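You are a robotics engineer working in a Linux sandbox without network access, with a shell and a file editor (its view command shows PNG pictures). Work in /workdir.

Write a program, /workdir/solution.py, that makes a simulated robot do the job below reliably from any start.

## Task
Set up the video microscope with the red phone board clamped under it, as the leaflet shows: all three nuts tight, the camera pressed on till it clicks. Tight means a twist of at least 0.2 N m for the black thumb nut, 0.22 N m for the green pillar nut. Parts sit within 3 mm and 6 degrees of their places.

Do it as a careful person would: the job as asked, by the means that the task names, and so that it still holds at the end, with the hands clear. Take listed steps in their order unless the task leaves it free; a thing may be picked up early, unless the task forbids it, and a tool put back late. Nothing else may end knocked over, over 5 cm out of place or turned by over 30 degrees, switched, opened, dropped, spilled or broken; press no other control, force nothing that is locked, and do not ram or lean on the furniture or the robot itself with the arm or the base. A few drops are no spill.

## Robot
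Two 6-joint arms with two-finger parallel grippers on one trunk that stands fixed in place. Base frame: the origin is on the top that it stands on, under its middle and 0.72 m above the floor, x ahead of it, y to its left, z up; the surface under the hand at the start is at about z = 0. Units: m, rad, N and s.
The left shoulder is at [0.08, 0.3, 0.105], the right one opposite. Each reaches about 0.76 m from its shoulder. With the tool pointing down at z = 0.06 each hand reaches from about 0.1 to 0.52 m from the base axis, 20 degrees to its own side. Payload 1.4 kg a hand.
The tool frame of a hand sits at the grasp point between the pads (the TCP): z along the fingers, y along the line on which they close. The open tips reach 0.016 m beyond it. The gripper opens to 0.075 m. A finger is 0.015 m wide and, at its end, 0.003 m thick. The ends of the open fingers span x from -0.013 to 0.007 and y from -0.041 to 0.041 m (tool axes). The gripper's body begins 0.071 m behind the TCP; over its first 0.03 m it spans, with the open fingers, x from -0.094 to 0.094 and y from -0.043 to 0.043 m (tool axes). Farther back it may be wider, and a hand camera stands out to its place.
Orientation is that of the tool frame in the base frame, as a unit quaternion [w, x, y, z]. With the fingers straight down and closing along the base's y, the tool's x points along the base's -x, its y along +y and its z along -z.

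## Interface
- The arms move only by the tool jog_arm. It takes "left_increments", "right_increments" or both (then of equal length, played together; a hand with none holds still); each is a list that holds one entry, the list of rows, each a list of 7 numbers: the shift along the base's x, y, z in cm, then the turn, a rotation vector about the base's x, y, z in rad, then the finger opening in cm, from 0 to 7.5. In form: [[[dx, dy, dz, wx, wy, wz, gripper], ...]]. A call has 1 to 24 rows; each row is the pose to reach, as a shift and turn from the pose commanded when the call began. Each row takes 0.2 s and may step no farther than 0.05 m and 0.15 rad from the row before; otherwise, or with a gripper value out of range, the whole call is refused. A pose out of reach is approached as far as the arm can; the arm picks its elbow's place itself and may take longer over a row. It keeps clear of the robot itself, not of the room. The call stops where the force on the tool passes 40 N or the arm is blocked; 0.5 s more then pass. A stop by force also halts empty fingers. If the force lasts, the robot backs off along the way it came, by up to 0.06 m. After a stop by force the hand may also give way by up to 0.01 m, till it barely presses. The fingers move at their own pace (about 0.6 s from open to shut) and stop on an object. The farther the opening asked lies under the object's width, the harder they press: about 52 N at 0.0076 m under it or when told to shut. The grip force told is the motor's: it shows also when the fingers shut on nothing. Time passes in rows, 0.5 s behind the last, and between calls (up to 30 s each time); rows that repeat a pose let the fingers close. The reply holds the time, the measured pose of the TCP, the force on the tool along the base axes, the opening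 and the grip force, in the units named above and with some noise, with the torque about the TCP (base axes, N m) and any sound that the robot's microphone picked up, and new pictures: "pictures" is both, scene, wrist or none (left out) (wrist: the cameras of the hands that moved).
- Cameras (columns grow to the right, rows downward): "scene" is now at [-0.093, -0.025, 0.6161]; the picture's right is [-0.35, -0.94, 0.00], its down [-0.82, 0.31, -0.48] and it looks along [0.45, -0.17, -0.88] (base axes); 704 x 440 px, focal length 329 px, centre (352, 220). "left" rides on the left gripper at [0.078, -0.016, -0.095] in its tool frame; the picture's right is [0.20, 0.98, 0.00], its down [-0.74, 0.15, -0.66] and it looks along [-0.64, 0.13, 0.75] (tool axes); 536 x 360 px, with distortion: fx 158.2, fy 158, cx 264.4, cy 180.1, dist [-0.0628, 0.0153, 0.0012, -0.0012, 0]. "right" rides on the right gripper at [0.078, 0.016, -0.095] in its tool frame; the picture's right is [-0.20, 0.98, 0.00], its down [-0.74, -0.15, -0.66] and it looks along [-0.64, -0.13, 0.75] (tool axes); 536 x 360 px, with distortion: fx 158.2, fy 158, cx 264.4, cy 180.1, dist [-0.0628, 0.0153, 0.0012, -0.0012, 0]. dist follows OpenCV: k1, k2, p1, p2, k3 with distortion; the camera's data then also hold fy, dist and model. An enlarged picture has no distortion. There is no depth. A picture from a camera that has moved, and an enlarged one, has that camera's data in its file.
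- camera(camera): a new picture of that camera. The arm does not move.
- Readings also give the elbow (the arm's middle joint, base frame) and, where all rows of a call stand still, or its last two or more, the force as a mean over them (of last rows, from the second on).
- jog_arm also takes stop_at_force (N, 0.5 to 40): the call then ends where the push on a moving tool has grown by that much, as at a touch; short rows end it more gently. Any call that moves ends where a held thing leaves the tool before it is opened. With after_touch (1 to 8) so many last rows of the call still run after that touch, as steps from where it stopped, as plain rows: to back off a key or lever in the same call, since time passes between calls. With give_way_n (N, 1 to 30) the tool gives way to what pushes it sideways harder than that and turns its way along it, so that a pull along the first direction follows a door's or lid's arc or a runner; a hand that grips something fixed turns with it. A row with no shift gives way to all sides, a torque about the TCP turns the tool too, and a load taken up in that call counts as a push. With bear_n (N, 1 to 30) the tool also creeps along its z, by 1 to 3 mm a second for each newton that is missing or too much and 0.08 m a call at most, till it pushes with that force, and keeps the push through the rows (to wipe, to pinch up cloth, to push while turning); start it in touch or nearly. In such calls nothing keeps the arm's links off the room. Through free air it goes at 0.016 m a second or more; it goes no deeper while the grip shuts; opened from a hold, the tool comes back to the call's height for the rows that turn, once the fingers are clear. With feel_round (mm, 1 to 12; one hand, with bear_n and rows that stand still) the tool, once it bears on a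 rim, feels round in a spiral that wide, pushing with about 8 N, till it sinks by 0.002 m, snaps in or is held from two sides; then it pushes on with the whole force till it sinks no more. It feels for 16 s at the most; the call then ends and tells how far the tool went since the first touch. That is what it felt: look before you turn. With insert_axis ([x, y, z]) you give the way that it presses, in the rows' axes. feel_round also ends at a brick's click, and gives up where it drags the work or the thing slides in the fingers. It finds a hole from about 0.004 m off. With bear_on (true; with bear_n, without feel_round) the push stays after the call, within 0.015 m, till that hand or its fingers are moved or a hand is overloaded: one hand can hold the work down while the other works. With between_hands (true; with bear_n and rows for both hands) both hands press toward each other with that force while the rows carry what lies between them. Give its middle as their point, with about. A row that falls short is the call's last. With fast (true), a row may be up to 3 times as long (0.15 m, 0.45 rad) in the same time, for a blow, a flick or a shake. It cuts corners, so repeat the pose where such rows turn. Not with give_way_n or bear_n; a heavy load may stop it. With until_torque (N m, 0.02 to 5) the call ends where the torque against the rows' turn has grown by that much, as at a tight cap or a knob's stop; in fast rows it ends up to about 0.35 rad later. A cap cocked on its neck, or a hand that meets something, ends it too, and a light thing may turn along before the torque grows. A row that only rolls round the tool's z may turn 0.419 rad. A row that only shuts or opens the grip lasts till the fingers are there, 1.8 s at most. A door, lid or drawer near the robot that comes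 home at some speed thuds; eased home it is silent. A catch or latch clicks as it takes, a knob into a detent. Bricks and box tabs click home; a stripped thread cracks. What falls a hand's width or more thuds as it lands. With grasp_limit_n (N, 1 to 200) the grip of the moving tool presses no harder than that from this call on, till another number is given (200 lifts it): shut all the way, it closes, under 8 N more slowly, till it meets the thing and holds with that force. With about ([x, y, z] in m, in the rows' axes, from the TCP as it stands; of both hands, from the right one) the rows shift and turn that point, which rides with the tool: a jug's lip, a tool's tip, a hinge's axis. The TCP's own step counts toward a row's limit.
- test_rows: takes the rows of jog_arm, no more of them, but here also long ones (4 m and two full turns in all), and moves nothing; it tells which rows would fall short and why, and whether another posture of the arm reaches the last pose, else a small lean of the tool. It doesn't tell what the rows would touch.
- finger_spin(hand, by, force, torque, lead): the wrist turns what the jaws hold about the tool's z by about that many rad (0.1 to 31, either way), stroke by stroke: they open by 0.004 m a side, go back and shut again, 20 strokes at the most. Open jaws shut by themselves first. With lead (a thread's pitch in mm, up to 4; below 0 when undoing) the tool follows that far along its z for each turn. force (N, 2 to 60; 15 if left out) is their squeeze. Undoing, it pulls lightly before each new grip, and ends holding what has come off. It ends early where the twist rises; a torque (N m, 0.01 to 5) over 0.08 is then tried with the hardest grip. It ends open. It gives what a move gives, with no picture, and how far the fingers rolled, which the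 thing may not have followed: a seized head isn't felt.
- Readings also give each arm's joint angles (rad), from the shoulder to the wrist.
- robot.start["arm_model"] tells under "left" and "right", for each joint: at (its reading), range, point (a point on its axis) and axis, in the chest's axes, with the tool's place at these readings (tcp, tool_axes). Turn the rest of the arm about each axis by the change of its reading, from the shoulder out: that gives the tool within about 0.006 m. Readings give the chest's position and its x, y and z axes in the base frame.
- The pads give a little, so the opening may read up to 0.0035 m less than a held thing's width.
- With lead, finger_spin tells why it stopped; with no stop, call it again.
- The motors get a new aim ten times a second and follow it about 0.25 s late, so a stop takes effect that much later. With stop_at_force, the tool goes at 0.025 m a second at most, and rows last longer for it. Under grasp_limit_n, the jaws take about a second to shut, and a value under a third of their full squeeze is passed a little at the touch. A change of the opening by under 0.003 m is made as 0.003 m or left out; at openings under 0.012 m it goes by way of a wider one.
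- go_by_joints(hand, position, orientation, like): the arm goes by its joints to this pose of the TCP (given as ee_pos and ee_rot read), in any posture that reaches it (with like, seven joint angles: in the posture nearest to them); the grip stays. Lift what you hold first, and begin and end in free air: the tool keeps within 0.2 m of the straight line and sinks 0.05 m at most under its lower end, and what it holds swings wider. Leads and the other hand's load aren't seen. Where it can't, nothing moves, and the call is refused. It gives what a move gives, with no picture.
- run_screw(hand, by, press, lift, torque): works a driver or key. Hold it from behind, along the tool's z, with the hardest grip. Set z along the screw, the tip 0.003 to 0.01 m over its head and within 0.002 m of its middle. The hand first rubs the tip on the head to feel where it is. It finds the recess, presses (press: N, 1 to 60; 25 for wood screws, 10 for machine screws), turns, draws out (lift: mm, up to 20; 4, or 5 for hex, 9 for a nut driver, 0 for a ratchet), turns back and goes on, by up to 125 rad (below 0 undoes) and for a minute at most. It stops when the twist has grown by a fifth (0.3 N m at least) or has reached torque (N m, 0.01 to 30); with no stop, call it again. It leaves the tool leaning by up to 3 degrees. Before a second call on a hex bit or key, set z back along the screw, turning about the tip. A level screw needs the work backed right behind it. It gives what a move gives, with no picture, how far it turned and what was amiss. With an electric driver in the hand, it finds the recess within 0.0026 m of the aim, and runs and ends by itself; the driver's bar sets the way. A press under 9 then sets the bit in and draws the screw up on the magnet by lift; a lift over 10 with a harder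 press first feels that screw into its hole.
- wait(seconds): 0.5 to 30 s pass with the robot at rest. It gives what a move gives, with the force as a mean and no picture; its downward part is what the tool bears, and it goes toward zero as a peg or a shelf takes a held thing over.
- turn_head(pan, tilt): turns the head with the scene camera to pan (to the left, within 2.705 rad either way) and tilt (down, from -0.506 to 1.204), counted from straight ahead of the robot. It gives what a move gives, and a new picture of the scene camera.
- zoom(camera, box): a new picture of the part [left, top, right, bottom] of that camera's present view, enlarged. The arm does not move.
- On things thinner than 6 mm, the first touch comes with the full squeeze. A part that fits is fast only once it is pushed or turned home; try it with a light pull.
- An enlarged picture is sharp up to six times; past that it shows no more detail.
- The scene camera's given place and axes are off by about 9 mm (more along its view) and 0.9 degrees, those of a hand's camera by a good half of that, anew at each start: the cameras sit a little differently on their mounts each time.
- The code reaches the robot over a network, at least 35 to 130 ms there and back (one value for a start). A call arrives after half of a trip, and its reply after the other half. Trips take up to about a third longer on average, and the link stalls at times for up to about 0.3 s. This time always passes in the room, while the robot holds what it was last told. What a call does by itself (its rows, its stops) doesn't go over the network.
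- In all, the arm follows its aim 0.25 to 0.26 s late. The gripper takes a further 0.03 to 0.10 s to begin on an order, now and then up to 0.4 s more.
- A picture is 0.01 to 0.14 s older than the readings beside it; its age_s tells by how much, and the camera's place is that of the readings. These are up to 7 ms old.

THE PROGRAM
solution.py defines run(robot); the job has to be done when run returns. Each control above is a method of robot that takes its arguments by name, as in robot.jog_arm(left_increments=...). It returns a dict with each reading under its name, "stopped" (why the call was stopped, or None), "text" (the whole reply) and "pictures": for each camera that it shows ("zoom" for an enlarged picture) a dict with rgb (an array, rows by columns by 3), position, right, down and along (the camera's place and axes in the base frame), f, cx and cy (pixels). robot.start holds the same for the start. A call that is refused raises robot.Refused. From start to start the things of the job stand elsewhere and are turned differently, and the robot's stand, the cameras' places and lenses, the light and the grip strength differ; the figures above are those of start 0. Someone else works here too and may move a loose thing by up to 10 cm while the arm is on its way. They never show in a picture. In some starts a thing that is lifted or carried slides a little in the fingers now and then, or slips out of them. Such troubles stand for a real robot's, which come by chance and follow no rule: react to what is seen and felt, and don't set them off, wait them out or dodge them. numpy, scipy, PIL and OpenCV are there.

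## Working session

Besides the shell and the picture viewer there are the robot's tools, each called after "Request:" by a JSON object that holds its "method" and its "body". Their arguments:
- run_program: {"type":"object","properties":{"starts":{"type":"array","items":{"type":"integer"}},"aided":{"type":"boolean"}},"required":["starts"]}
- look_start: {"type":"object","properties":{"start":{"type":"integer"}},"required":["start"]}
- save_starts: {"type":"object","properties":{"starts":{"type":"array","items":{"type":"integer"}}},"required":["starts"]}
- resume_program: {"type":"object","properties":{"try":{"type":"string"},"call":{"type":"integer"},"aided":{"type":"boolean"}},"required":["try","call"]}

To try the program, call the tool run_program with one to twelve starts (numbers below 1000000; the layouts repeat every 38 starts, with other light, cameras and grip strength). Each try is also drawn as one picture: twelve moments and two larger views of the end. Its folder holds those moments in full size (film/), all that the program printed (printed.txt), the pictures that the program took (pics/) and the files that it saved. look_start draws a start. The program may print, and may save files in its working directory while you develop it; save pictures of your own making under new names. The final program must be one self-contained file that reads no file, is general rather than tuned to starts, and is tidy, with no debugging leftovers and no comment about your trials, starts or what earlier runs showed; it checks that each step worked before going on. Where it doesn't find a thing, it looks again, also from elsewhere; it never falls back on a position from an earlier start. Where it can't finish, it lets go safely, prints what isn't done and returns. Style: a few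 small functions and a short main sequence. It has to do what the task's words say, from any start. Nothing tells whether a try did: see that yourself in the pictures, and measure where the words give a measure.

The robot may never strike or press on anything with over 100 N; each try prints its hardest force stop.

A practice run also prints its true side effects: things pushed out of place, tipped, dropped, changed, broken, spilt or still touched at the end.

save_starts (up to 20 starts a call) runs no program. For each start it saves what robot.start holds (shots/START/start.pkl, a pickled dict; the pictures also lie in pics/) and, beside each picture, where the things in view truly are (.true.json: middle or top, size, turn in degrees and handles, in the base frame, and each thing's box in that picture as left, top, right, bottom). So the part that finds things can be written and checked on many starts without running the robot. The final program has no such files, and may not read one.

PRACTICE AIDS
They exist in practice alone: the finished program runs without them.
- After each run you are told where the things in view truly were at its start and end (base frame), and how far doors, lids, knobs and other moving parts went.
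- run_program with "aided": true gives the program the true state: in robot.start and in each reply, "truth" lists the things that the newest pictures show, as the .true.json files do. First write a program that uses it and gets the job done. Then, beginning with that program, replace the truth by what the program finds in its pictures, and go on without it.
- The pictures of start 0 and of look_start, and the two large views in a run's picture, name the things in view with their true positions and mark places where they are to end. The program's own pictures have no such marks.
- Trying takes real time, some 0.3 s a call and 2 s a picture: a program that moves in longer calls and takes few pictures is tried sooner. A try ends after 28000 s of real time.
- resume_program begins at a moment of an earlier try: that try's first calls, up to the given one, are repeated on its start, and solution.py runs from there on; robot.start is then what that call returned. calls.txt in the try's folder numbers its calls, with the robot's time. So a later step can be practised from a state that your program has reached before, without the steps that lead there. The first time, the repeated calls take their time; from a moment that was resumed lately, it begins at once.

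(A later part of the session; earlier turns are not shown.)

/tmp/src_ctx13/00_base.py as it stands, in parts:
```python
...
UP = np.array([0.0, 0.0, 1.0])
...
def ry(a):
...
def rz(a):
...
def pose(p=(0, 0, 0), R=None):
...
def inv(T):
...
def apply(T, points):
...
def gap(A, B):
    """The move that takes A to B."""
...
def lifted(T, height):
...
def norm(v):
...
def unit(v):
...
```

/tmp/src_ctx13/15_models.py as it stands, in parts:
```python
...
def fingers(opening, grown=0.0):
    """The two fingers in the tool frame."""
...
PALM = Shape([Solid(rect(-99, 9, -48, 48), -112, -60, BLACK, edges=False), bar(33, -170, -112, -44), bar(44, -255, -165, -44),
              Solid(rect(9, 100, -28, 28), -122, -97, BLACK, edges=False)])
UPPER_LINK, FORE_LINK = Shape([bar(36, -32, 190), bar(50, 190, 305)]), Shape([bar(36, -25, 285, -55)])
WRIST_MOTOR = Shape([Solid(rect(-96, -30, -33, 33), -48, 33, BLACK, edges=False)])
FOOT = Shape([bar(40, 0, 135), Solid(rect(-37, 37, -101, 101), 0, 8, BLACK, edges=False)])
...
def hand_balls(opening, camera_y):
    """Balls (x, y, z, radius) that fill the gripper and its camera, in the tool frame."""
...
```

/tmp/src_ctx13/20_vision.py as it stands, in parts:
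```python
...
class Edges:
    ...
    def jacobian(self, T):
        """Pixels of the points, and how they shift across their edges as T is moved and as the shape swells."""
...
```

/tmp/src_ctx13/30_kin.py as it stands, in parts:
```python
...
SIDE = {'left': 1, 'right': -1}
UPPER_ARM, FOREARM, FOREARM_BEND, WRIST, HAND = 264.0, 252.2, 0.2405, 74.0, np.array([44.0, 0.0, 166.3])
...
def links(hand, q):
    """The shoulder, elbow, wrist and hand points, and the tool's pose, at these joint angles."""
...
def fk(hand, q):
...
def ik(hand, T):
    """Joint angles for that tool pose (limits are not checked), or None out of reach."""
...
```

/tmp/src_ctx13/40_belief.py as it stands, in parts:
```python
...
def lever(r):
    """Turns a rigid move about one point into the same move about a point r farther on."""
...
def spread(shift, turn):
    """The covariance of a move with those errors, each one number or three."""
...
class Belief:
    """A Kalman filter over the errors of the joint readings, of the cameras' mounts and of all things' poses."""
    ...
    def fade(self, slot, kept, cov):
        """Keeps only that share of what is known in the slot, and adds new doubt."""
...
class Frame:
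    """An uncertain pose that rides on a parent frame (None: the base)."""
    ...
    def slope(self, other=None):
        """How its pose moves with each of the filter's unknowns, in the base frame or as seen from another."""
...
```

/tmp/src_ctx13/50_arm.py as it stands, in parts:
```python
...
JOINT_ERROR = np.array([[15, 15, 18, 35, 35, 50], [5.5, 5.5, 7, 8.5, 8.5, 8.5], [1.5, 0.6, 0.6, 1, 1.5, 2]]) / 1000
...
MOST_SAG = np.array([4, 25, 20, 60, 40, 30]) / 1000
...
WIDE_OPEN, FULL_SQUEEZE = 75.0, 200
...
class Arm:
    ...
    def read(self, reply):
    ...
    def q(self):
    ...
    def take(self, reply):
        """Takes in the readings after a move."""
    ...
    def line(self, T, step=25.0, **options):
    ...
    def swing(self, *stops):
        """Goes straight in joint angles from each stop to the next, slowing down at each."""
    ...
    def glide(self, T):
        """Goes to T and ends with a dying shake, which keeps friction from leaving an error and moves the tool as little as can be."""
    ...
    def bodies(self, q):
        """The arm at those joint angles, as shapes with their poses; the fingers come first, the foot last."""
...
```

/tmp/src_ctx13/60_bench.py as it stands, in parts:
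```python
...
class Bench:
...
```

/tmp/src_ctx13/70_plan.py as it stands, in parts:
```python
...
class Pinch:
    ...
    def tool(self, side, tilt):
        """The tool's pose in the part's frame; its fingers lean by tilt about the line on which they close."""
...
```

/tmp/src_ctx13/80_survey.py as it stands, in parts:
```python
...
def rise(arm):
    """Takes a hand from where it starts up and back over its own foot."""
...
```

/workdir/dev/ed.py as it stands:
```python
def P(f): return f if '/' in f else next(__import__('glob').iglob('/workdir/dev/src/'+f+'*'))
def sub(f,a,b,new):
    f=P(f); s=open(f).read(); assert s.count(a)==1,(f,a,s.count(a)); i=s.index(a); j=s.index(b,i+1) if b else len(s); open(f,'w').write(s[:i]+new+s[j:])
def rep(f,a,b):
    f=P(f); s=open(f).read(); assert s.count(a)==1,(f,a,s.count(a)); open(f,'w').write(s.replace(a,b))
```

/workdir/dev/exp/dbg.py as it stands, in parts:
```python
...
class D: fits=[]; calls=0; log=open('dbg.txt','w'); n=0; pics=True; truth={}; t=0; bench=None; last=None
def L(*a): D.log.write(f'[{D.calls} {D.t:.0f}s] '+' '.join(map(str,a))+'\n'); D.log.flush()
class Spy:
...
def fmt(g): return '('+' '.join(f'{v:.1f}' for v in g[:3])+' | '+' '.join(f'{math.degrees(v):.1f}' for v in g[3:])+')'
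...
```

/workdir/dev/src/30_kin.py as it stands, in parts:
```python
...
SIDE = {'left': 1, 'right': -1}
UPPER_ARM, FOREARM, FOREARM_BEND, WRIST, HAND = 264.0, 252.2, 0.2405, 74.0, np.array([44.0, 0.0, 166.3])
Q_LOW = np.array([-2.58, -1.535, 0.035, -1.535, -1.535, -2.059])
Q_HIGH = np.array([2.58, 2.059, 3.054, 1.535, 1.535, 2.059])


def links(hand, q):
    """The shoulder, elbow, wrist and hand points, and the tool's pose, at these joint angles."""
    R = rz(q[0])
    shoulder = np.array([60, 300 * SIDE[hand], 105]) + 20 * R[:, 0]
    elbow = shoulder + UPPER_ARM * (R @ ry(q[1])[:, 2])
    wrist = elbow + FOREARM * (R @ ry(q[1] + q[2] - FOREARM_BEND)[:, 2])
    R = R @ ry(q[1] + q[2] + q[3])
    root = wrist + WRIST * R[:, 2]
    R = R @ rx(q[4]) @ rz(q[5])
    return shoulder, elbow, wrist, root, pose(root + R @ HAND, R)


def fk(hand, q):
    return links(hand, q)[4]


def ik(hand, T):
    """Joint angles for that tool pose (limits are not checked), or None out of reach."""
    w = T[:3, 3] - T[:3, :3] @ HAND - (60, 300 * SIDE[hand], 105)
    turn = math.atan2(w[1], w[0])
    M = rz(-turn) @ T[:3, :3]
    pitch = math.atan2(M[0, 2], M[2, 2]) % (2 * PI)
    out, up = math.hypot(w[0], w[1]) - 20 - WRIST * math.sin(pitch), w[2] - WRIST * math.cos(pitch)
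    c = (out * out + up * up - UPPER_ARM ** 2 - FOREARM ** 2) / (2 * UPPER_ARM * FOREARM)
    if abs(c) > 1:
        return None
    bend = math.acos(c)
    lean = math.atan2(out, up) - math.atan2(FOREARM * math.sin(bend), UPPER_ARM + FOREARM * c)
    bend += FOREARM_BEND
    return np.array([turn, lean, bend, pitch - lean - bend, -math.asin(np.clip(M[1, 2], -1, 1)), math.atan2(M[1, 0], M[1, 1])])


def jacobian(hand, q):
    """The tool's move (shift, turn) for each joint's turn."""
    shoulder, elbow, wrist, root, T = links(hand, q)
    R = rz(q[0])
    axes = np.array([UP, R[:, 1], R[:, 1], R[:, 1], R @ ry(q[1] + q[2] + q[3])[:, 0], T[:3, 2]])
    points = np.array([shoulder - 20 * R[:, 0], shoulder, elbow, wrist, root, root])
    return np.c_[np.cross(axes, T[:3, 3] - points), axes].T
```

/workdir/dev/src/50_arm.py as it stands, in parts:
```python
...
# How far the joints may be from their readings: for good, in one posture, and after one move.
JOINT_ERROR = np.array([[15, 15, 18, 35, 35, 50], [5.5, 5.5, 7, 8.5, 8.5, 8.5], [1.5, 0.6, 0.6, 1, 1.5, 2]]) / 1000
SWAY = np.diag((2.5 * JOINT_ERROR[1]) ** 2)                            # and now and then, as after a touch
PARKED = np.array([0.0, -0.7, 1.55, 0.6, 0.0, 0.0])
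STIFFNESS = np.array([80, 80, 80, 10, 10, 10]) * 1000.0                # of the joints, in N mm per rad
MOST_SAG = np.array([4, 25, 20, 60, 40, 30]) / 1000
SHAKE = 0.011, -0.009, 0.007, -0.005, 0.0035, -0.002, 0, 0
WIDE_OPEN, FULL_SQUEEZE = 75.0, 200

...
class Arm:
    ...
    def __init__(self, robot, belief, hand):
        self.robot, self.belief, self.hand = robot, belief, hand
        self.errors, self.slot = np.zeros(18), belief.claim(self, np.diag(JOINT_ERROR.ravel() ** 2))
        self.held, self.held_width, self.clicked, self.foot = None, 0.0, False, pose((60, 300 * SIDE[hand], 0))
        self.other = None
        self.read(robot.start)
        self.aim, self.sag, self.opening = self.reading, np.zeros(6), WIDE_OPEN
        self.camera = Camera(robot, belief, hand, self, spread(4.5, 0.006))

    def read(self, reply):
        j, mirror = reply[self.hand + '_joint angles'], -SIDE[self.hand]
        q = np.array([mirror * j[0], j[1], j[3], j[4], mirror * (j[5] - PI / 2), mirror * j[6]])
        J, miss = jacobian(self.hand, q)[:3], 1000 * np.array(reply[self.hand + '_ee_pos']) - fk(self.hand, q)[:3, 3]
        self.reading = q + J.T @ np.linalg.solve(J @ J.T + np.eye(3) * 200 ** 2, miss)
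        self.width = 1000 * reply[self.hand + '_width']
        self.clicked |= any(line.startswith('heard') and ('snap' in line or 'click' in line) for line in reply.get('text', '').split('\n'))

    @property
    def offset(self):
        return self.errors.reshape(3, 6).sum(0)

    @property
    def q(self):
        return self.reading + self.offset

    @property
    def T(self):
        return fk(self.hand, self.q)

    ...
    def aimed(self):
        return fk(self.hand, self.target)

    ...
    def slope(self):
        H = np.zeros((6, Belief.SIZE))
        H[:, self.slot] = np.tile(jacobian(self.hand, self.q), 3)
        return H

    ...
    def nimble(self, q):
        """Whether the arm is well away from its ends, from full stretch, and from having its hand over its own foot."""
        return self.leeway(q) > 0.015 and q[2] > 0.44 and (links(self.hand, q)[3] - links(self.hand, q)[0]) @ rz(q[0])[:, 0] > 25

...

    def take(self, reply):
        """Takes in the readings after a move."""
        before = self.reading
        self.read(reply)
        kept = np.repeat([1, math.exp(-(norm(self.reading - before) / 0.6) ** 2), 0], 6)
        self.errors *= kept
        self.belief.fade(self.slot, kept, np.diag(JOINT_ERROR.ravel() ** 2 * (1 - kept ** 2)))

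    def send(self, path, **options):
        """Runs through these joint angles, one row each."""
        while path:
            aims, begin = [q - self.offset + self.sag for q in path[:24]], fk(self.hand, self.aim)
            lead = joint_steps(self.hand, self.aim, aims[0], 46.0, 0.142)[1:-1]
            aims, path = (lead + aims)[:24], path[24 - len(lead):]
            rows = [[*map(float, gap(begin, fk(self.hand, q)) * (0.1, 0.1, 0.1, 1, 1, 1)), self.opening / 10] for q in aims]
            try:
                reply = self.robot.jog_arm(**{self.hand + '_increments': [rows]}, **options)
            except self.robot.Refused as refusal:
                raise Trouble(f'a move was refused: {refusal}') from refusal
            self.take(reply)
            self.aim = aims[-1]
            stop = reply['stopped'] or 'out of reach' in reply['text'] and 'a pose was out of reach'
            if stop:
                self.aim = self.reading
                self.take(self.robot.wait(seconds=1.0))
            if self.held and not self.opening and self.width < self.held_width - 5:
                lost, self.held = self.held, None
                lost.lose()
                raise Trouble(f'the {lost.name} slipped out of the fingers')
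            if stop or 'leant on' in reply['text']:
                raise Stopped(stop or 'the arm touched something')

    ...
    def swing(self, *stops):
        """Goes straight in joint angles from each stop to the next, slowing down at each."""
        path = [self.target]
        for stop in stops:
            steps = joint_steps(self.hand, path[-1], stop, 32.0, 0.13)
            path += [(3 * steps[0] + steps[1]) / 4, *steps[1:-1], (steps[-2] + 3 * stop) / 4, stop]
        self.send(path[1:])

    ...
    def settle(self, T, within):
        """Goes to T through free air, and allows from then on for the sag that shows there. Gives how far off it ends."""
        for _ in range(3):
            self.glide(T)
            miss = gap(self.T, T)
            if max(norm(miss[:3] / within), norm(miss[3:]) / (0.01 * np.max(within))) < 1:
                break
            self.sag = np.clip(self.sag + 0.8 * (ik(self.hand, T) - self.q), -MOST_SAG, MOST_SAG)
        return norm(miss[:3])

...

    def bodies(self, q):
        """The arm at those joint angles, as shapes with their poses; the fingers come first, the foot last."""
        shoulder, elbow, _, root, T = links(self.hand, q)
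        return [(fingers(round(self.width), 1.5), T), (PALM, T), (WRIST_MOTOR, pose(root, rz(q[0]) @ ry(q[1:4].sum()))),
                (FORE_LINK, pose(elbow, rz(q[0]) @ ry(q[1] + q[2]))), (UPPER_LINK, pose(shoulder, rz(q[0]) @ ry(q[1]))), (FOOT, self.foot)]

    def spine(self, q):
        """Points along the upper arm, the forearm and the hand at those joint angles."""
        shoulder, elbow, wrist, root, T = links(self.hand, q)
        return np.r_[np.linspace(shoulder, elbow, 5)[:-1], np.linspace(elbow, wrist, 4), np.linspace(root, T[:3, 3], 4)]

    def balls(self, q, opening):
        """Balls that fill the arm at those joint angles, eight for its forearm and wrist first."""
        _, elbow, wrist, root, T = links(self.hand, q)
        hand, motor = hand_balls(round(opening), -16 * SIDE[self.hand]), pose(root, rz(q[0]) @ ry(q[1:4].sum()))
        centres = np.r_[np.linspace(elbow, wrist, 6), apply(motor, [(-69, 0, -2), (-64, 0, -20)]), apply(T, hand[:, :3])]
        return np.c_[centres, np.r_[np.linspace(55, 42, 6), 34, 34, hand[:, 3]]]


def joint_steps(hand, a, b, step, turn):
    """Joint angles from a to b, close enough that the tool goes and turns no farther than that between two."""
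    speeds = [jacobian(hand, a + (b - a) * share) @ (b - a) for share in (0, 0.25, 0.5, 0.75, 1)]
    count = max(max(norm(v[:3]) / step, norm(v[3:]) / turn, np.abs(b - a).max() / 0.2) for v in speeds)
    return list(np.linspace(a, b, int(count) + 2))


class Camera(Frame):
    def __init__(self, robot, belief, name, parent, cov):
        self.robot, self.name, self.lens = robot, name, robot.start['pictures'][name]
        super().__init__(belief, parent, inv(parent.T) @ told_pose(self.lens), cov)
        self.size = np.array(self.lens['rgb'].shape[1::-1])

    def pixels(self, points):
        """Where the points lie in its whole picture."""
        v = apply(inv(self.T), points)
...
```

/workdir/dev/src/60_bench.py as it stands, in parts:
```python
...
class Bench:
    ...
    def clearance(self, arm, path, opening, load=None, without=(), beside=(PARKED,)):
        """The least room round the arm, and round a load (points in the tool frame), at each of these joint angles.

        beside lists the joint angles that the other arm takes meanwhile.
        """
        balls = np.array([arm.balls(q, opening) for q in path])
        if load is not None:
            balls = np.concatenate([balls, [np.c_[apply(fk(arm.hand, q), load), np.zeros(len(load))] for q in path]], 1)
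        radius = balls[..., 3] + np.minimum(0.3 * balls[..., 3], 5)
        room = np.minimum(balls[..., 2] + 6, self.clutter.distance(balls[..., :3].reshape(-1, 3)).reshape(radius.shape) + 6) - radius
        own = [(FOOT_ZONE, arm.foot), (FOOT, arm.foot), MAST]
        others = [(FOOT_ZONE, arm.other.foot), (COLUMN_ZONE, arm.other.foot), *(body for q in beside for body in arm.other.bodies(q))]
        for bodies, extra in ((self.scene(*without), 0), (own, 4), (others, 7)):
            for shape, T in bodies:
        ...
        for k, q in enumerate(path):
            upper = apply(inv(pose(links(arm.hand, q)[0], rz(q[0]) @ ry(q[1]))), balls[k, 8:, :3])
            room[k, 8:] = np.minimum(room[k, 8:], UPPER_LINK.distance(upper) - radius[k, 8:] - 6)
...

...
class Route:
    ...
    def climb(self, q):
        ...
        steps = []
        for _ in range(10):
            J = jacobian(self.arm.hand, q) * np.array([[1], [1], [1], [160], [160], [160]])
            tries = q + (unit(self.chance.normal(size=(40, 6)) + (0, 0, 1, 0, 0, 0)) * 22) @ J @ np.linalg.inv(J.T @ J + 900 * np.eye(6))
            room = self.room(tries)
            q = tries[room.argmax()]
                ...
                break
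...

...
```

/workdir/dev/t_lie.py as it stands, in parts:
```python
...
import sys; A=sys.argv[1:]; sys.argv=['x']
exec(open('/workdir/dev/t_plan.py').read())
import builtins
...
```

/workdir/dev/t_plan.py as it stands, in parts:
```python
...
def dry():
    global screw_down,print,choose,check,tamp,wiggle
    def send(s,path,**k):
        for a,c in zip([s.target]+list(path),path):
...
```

```bash
cd /workdir && cat > /tmp/e1.py <<'E'
exec(open('/workdir/dev/ed.py').read())
import re,glob
rep('30','''def links(hand, q):
    """The shoulder, elbow, wrist and hand points, and the tool's pose, at these joint angles."""
    R = rz(q[0])
    shoulder = np.array([60, 300 * SIDE[hand], 105]) + 20 * R[:, 0]''','''def links(q):
    """The shoulder, elbow, wrist and hand points, and the tool's pose, at these joint angles, as seen from the arm's foot."""
    R = rz(q[0])
    shoulder = SHOULDER * UP + 20 * R[:, 0]''')
rep('30','UPPER_ARM, FOREARM, FOREARM_BEND, WRIST, HAND = 264.0,','SHOULDER, UPPER_ARM, FOREARM, FOREARM_BEND, WRIST, HAND = 105.0, 264.0,')
rep('30','''def fk(hand, q):
    return links(hand, q)[4]''','''def fk(q):
    return links(q)[4]''')
rep('30','def ik(hand, T):','def ik(T):')
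rep('30',"- (60, 300 * SIDE[hand], 105)","- SHOULDER * UP")
rep('30','def jacobian(hand, q):','def jacobian(q):')
rep('30','T = links(hand, q)','T = links(q)')
s=open(P('30')).read().rstrip('\n')+'''


def joint_steps(a, b, step, turn):
    """Joint angles from a to b, close enough that the tool goes and turns no farther than that between two."""
    speeds = [jacobian(a + (b - a) * share) @ (b - a) for share in (0, 0.25, 0.5, 0.75, 1)]
    count = max(max(norm(v[:3]) / step, norm(v[3:]) / turn, np.abs(b - a).max() / 0.2) for v in speeds)
    return list(np.linspace(a, b, int(count) + 2))


def joint_moves(q, moves, damping):
    """Turns of the joints that move the tool about so, without the large ones that a stretched arm would need."""
    J = jacobian(q) * LEVERAGE[:, None]
    return moves * LEVERAGE @ J @ np.linalg.inv(J.T @ J + damping ** 2 * np.eye(6))


'''
open(P('30'),'w').write(s)
rep('30','''Q_HIGH = np.array([2.58, 2.059, 3.054, 1.535, 1.535, 2.059])
''','''Q_HIGH = np.array([2.58, 2.059, 3.054, 1.535, 1.535, 2.059])
LEVERAGE = np.repeat([1.0, 160.0], 3)             # weighs a turn of the tool against a shift
''')
sub('50','def joint_steps(','class Camera','')
rep('50','''JOINT_ERROR = np.array([[15, 15, 18, 35, 35, 50], [5.5, 5.5, 7, 8.5, 8.5, 8.5], [1.5, 0.6, 0.6, 1, 1.5, 2]]) / 1000
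SWAY = np.diag((2.5 * JOINT_ERROR[1]) ** 2)                            # and now and then, as after a touch''',
'''JOINT_ERROR = np.array([[15, 15, 18, 35, 35, 50], [4, 4, 5, 7, 7, 7], [1.8, 0.6, 0.6, 1, 1.5, 2]]) / 1000
SWAY = np.diag((3 * JOINT_ERROR[1]) ** 2)                              # and now and then, as after a touch''')
rep('50','MOST_SAG = np.array([4, 25, 20, 60, 40, 30]) / 1000\n','')
rep('50','WIDE_OPEN, FULL_SQUEEZE = 75.0, 200','MOST_SAG, WIDE_OPEN, FULL_SQUEEZE = 12.0, 75.0, 200')
rep('50','''        self.held, self.held_width, self.clicked, self.foot = None, 0.0, False, pose((60, 300 * SIDE[hand], 0))
        self.other = None
''','''        self.foot = pose((60, 300 * SIDE[hand], 0))
        self.mount = Frame(belief, None, self.foot, spread(3.5, (0.012, 0.012, 0)))
        self.other, self.held, self.held_width, self.clicked = None, None, 0.0, False
''')
rep('50',"J, miss = jacobian(self.hand, q)[:3], 1000 * np.array(reply[self.hand + '_ee_pos']) - fk(self.hand, q)[:3, 3]","J, miss = jacobian(q)[:3], 1000 * np.array(reply[self.hand + '_ee_pos']) - (self.foot @ fk(q))[:3, 3]")
rep('50','''    @property
    def offset(self):''','''    def tool(self, q):
        return self.mount.T @ fk(q)

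    def joints(self, T):
        return ik(inv(self.mount.T) @ T)

    @property
    def offset(self):''')
rep('50','return fk(self.hand, self.q)','return self.tool(self.q)')
rep('50','return fk(self.hand, self.target)','return self.tool(self.target)')
rep('50','''        H = np.zeros((6, Belief.SIZE))
        H[:, self.slot] = np.tile(jacobian(self.hand, self.q), 3)''','''        H = lever(self.T[:3, 3] - self.mount.T[:3, 3]) @ self.mount.slope()
        H[:, self.slot] = np.tile(jacobian(self.q), 3)''')
rep('50','(links(self.hand, q)[3] - links(self.hand, q)[0]) @ rz(q[0])[:, 0] > 25','links(q)[3] @ rz(q[0])[:, 0] > 45')
sub('50','    def take(self, reply):','    def send(','''    def take(self, reply):
        """Takes in the readings after a move; the arm that holds still creeps, too."""
        for arm in (self, self.other):
            before = arm.reading
            arm.read(reply)
            move = gap(fk(before), fk(arm.reading))
            kept = np.repeat([1, math.exp(-(norm(move[:3]) / 250) ** 2 - (norm(move[3:]) / 0.7) ** 2), 0], 6)
            arm.errors *= kept
            arm.belief.fade(arm.slot, kept, np.diag(JOINT_ERROR.ravel() ** 2 * (1 - kept ** 2)))

''')
rep('50','path[:24]], fk(self.hand, self.aim)','path[:24]], fk(self.aim)')
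rep('50','gap(begin, fk(self.hand, q))','gap(begin, fk(q))')
rep('50','''        path = [self.target]
        for stop in stops:''','''        self.sag = np.zeros(6)
        path = [self.target]
        for stop in stops:''')
rep('50','''            self.sag = np.clip(self.sag + 0.8 * (ik(self.hand, T) - self.q), -MOST_SAG, MOST_SAG)
''','''            self.sag = self.sag + 0.85 * joint_moves(self.q, miss, 35.0)
            self.sag *= MOST_SAG / max(norm(jacobian(self.q) @ self.sag * LEVERAGE), MOST_SAG)
''')
sub('50','    def bodies(self, q):','class Camera','''    def bodies(self, q):
        """The arm at those joint angles, as shapes with their poses; the fingers come first, the foot last."""
        shoulder, elbow, _, root, T = links(q)
        frames = [T, T] + [pose(point, rz(q[0]) @ ry(q[1:k].sum())) for point, k in ((root, 4), (elbow, 3), (shoulder, 2))]
        shapes = fingers(round(self.width), 1.5), PALM, WRIST_MOTOR, FORE_LINK, UPPER_LINK
        return [*zip(shapes, self.mount.T @ frames), (FOOT, self.foot)]

    def spine(self, q):
        """Points along the upper arm, the forearm and the hand at those joint angles."""
        shoulder, elbow, wrist, root, T = links(q)
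        return apply(self.foot, np.r_[np.linspace(shoulder, elbow, 5)[:-1], np.linspace(elbow, wrist, 4), np.linspace(root, T[:3, 3], 4)])

    def balls(self, q, opening):
        """Balls that fill the arm at those joint angles, eight for its forearm and wrist first."""
        _, elbow, wrist, root, T = links(q)
        hand, motor = hand_balls(round(opening), -16 * SIDE[self.hand]), pose(root, rz(q[0]) @ ry(q[1:4].sum()))
        centres = np.r_[np.linspace(elbow, wrist, 6), apply(motor, [(-69, 0, -2), (-64, 0, -20)]), apply(T, hand[:, :3])]
        return np.c_[apply(self.mount.T, centres), np.r_[np.linspace(55, 42, 6), 34, 34, hand[:, 3]]]


''')
rep('60',"apply(inv(pose(links(arm.hand, q)[0], rz(q[0]) @ ry(q[1]))),","apply(inv(arm.mount.T @ pose(links(q)[0], rz(q[0]) @ ry(q[1]))),")
rep('60','''            J = jacobian(self.arm.hand, q) * np.array([[1], [1], [1], [160], [160], [160]])
            tries = q + (unit(self.chance.normal(size=(40, 6)) + (0, 0, 1, 0, 0, 0)) * 22) @ J @ np.linalg.inv(J.T @ J + 900 * np.eye(6))
''','''            tries = q + joint_moves(q, unit(self.chance.normal(size=(40, 6)) + (0, 0, 1, 0, 0, 0)) * 22 / LEVERAGE, 30.0)
''')
for f in glob.glob('/workdir/dev/src/[5-9]*.py')+['/workdir/dev/t_plan.py']:
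    s=open(f).read()
    s=re.sub(r'\bik\(([\w.]+)\.hand, ?',r'\1.joints(',s); s=re.sub(r'\bfk\(([\w.]+)\.hand, ?',r'\1.tool(',s)
    s=re.sub(r'\b(jacobian|joint_steps)\([\w.]+\.hand, ?',r'\1(',s)
    open(f,'w').write(s)
E
python3 /tmp/e1.py && grep -n "\.hand" dev/src/[5-9]*.py | cut -c1-170; cat dev/t_find.py; cat dev/t_plan.py
```

```text
dev/src/50_arm.py:20:        self.robot, self.belief, self.hand = robot, belief, hand
dev/src/50_arm.py:30:        j, mirror = reply[self.hand + '_joint angles'], -SIDE[self.hand]
dev/src/50_arm.py:32:        J, miss = jacobian(q)[:3], 1000 * np.array(reply[self.hand + '_ee_pos']) - (self.foot @ fk(q))[:3, 3]
dev/src/50_arm.py:34:        self.width = 1000 * reply[self.hand + '_width']
dev/src/50_arm.py:115:                reply = self.robot.jog_arm(**{self.hand + '_increments': [rows]}, **options)
dev/src/50_arm.py:200:        hand, motor = hand_balls(round(opening), -16 * SIDE[self.hand]), pose(root, rz(q[0]) @ ry(q[1:4].sum()))
dev/src/60_bench.py:191:                print(f'The {arm.hand} arm was held up: {stop}')
dev/src/60_bench.py:192:        raise Trouble(f'the {arm.hand} arm does not get through')
dev/src/90_main.py:99:            print(f'The {arm.hand} hand is not clear: {trouble}')
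# offline survey on saved views: t_find.py runs/X ...
exec(open('/workdir/dev/lib.py').read())
os.chdir('/tmp'); exec(open('/workdir/dev/exp/dbg.py').read()); os.chdir('/workdir'); D.pics=False
import resource
class Rob: pass
def offline(run):
    o=pickle.load(open(run+'/views.pkl','rb')); truth=sum((v['truth'] for v in o),[]); o=[v for v in o if v.get('cam','scene')=='scene'][:2]
    r=Rob(); r.start=pickle.load(open('/workdir/shots/0/start.pkl','rb')); b=Bench(r); add_kit(b); parts=b.parts; views=iter(o)
    for a,q in zip(b.arms,o[0]['q']): a.reading=a.aim=q
    def mosaic(pan,pts,*a):
        v=next(views); T=v['T']
        V=View(dict(rgb=cv2.imdecode(v['rgb'],1)[:,:,::-1].copy(),f=v['f'],cx=v['centre'][0]+.5,cy=v['centre'][1]+.5,position=T[:3,3]/1000,right=T[:3,0],down=T[:3,1],along=T[:3,2])); b.head.recall(V); return V
    b.head.mosaic=mosaic
    return b,parts,[truth_pose(t) for t in truth if t['name'] in TRUTH]
def surveys_of(b): return [Survey(b.head,b.head.mosaic(0,0),b.robot_bodies()) for _ in range(2)]
if __name__=='__main__':
  _sight=sight
  for run in sys.argv[1:]:
    b,parts,truth=offline(run); out=[]; t0=time.time(); M={}
    def sight(bench,thing,survey):
        r=_sight(bench,thing,survey); M.setdefault(thing,[]).append(r); return r
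    survey_table(b); S=b.surveys
    for p in [b.stand]+parts:
        c=[T for n,T in truth if n==key_of(p)]; flag=''; m=max(M[p],key=lambda r:r[0])
        if not p.found: flag='!MISSED'+(f'({min(norm(T[:3,3]-m[1].T[:3,3]) for T in c):.0f},sc{m[1].score:.2f})' if c and m[1] else '')
        elif c:
            T=min(c,key=lambda T:norm(T[:3,3]-p.T[:3,3])); s=2*PI/p.symmetry; e=norm(T[:3,3]-p.T[:3,3]); y=math.degrees((yaw_of(p.T)-yaw_of(T)+s/2)%s-s/2)
            if e>28 or (abs(y)>5 and p.symmetry<9): flag=f'!BAD({e:.0f},{y:.0f})'
        elif p is not b.stand: flag='?'
        if flag or m[0]<0.52 or os.environ.get('ALL'): out.append(f'{(key_of(p) or "stand")[:4]} {100*m[0]:.0f}'+flag)
    print(run[5:],f'{time.time()-t0:.0f}s',', '.join(out),flush=True)
    ims=[]
    for s in S:
        b.head.recall(s.view); im=overlay(s.view,b.scene()); im[s.robot]//=2; ims.append(cv2.resize(im,None,fx=.45,fy=.45,interpolation=cv2.INTER_AREA))
    cv2.imwrite(f'/tmp/survey_{run.split("start")[-1]}.png',np.hstack(ims)); del S,b
# offline kinematic dry run: t_plan.py N...  (views from runs/035_startN or the newest run of that start; cached in dev/cache)
import sys; ARGS=sys.argv[1:]; __name__='x'
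exec(open('/workdir/dev/t_find.py').read())
def state(n):
    f=f'/workdir/dev/cache/{n}.z'
    if not os.path.exists(f):
        b,parts,truth=offline(os.path.dirname(sorted(glob.glob(f'runs/*_start{n}/views.pkl'))[-1])); survey_table(b); del b.head.mosaic
        for p in parts:
            c=[T for k,T in truth if k==key_of(p)]
            if p.found and c:
                T=min(c,key=lambda T:norm(T[:3,3]-p.T[:3,3])); b.belief.observe(p.slope()[:2],np.eye(2)/2,(T[:2,3]-p.T[:2,3])/2)
        shift=np.zeros(3)
        import json
        for fn in glob.glob(f'/workdir/shots/{n}/pics/*.true.json'): truth+=[truth_pose(t) for t in json.load(open(fn))['things'] if t['name'] in TRUTH]
        for p in parts:
            c=[T for k,T in truth if k==key_of(p) and not any(q.found and key_of(q)==k and norm(q.T[:3,3]-T[:3,3])<35 for q in parts)]
            if not p.found and c: p.put(None,pose(shift)@c[0],spread(1,0.01)); p.found=p.mapped=True; mark(p,b.surveys)
        b.clutter=Clutter(b.surveys); b.robot=None
        for x in (*b.arms,b.head,*[a.camera for a in b.arms]): x.robot=None
        os.chdir('/tmp'); save('c',(b,b.stand,parts)); os.chdir('/workdir'); os.system(f'mv /tmp/ck_c_0.z {f}')
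    r=Rob(); r.start=pickle.load(open('/workdir/shots/0/start.pkl','rb')); init=Clutter.__init__
    b,_,parts=restore(r,base64.b64encode(open(f,'rb').read())); Clutter.__init__=init
    for a in b.arms: a.reading=a.aim=PARKED.copy(); a.errors[:]=0
    return b,parts
def dry():
    global screw_down,print,choose,check,tamp,wiggle
    def send(s,path,**k):
        for a,c in zip([s.target]+list(path),path):
            g=gap(s.tool(a),s.tool(c))
            if norm(g[:3])>50 or norm(g[3:])>0.15: OUT.append(f'!ROW({norm(g[:3]):.0f},{norm(g[3:]):.2f})')
        if len(path): s.reading=s.aim=path[-1]-s.offset
        D.rows+=len(path)+3; s.width=s.opening or s.width; s.clicked=True
    def grip(s,o,*a): s.opening=o; s.width=o or D.plan.pinch.width-1.5
    Arm.send,Arm.grip,Arm.settle=send,grip,_settle; Bench.look=lambda s,c,things,*a:things
    def screw_down(plan): plan.part.loose=False
    def print(*a): OUT.append('!'+str(a[0]).replace('; trying again','')[:60])
    _c=choose; _a=attend
    def att(b,pl):
        t=time.time(); _a(b,pl); o=pl.arm.other; w=o.camera.T[:3,3]-pl.part.seat.T[:3,3]-UP*pl.part.seat.entry
        if os.environ.get('ATT'): OUT.append('!parked' if np.abs(o.q-PARKED).max()<.1 else f'+{key_of(pl.part)[:3]} {norm(w):.0f}/{math.degrees(math.asin(unit(w)[2])):.0f} {time.time()-t:.0f}s')
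    globals()['attend']=att
    def choose(b,p):
        t=time.time(); D.plan=pl=_c(b,p); t=time.time()-t; q=pl.part
        OUT.append(('' if q is p else '+')+f"{key_of(q)[:4]} {pl.arm.hand[0]}{q.pinches.index(pl.pinch)}t{math.degrees(math.asin(-pl.grasp[2,0])):.0f}"+(f'k{math.degrees(pl.skew):.0f}' if pl.skew else '')+(f'd{pl.drop:.0f}' if pl.drop else '')+(f's{math.degrees(pl.sweep):.0f}' if 0<pl.sweep<1.2 else '')+(f' c{pl.cost:.1f}' if pl.cost>2.2 else '')+(' VIA' if pl.stopover is not None else '')+(f' [{t:.0f}s]' if t>25 else '')); return pl
    def check(b,pl): p=pl.part; p.put(p.seat.host,p.seat.T,spread(.3,.003)); p.seated=p.found=True
if ARGS:
    S=[(n,state(n)) for n in ARGS]; dry(); import builtins
    for n,(b,parts) in S:
        OUT=[]; t0=time.time(); D.rows=0
        for p in parts:
            try:
                if not p.found: OUT.append(key_of(p)+' unknown'); raise Trouble('')
                install(b,p)
            except (Trouble,Hopeless) as t: OUT.append('!!'+str(t)); p.put(p.seat.host,p.seat.T,spread(.3,.003)); p.seated=p.found=True; [setattr(a,'held',None) for a in b.arms]
        out=[o for k,o in enumerate(OUT) if o not in OUT[max(k-2,0):k]]
        builtins.print(n,b.stand.T[:2,3].round(),f'{math.degrees(yaw_of(b.stand.T)):.0f}deg {time.time()-t0:.0f}s rows {D.rows}:',', '.join(o for o in out if os.environ.get('ALL') or re.search(r'[!+[]|VIA| c|k-?\d|t-[3-9]|t70',o)),flush=True)
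```

```bash
cd /workdir && cat dev/go.py dev/build.py | head -50; cat > dev/exp/stops.py <<'E'
def run(robot):
    robot=Spy(robot); D.pics=False; D.bench=bench=Bench(robot); l,r=bench.arms
    for a in bench.arms: rise(a)
    Q=np.array([0,0.1,1.0,1.0,0.3,0.5])
    def show(tag): L(tag,*[f'{a.hand[0]} {fmt(gap(fk(a.aim),fk(a.reading)))} {(1000*(a.reading-a.aim)).round()}' for a in bench.arms])
    for a in bench.arms: a.swing(Q); a.glide(a.aimed); show('glide')
    for k in range(3): r.take(robot.wait(seconds=8)); show('wait')
    for k in range(6):
        try: r.line(lifted(r.aimed,40*(-1)**k)@pose(R=rz(0.3*(-1)**k)),8.0,until_torque=0.02)
        except Stopped as s: L(s)
        show('stop')
    for a in bench.arms: a.swing(Q+0.1); a.swing(Q); a.glide(a.aimed); show('glide')
    for a in bench.arms:
        T=a.foot@fk(Q+0.05); x,y,z,w=Rotation.from_matrix(T[:3,:3]).as_quat()
        o=robot.go_by_joints(hand=a.hand,position=list(map(float,T[:3,3]/1000)),orientation=list(map(float,(w,x,y,z)))); a.take(o); a.aim=Q+0.05; show('gbj')
        a.swing(Q+0.1); a.swing(Q); a.glide(a.aimed); show('glide')
E
python3 dev/go.py stops ""
```

```text
"""go.py MAIN 'python settings' [checkpoint file]"""
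import sys,base64,subprocess,re
t='BLOB=None\n'
if len(sys.argv)>3: t=f"BLOB={base64.b64encode(open(sys.argv[3],'rb').read())!r}\nCALL={re.findall(r'_(\d+)\.z',sys.argv[3])[0]}\n"
open('/tmp/cfg.py','w').write(t+sys.argv[2]+'\n')
open('/tmp/main.py','w').write(open(f'/workdir/dev/exp/{sys.argv[1]}.py').read().replace('exec(MAIN1)',open('/workdir/dev/exp/main1.py').read()))
subprocess.run(['python3','/workdir/dev/build.py','/workdir/dev/exp/dbg.py','/tmp/main.py','/tmp/cfg.py'])
"""build.py [experiment.py ...]: solution.py = dev/src/*.py (+ experiment files, which may redefine run)"""
import glob, sys
text=''.join(open(f).read() for f in sorted(glob.glob('/workdir/dev/src/*.py'))).rstrip()+'\n'
for f in sys.argv[1:]: text+='\n\n'+open(f).read()
compile(text,'solution.py','exec'); open('/workdir/solution.py','w').write(text); print(len(text.split('\n')),'lines')
2525 lines
```

Request:
{"method": "run_program", "body": {"starts": [19], "aided": true}}

```text
start 19: the program ran to its end; ended at 87 s after 31 calls; force stops 0; side effects: none; picture: runs/047_start19/film.png
truly, at the start (base frame, m): teal board cradle middle [0.204, 0.346, 0.004], turned -108.0 degrees; red phone board middle [0.327, 0.306, 0.01], turned -72.0 degrees; gold board clamp middle [0.128, 0.464, 0.004], turned 102.0 degrees; gold board clamp middle [0.435, 0.244, 0.004], turned -21.0 degrees; long black spacer middle [0.531, 0.062, 0.028], turned 6.0 degrees; short orange spacer middle [0.456, 0.187, 0.01], turned 122.0 degrees; white ring lamp middle [0.364, -0.105, 0.011], turned -164.0 degrees; grey focus arm middle [0.373, -0.341, 0.02], turned 53.0 degrees; black zoom lens middle [0.564, 0.2, 0.043], turned 162.0 degrees; black monitor bracket middle [0.223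, -0.156, 0.012], turned 39.0 degrees; thick silver washer middle [0.175, 0.06, 0.003], turned 152.0 degrees; small white monitor middle [0.474, 0.386, 0.043], turned -98.0 degrees; black thumb nut middle [0.268, 0.45, 0.008], turned 70.0 degrees; black thumb nut middle [0.558, 0.3, 0.008], turned 41.0 degrees; blue microscope camera middle [0.459, 0.085, 0.02], turned 30.0 degrees; green pillar nut middle [0.256, -0.285, 0.008], turned 96.0 degrees
truly, at the end (base frame, m): teal board cradle middle [0.204, 0.346, 0.004], turned -108.0 degrees; red phone board middle [0.327, 0.306, 0.01], turned -72.0 degrees; gold board clamp middle [0.128, 0.464, 0.004], turned 102.0 degrees; gold board clamp middle [0.435, 0.244, 0.004], turned -21.0 degrees; long black spacer middle [0.531, 0.062, 0.028], turned 6.0 degrees; short orange spacer middle [0.456, 0.187, 0.01], turned 122.0 degrees; white ring lamp middle [0.364, -0.105, 0.011], turned -164.0 degrees; grey focus arm middle [0.373, -0.341, 0.02], turned 53.0 degrees; black zoom lens middle [0.564, 0.2, 0.043], turned 162.0 degrees; black monitor bracket middle [0.223, -0.156, 0.012], turned 39.0 degrees; thick silver washer middle [0.175, 0.06, 0.003], turned 152.0 degrees; small white monitor middle [0.474, 0.386, 0.043], turned -98.0 degrees; black thumb nut middle [0.268, 0.45, 0.008], turned 70.0 degrees; black thumb nut middle [0.558, 0.3, 0.008], turned 41.0 degrees; blue microscope camera middle [0.459, 0.085, 0.02], turned 30.0 degrees; green pillar nut middle [0.256, -0.285, 0.008], turned 96.0 degrees
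```

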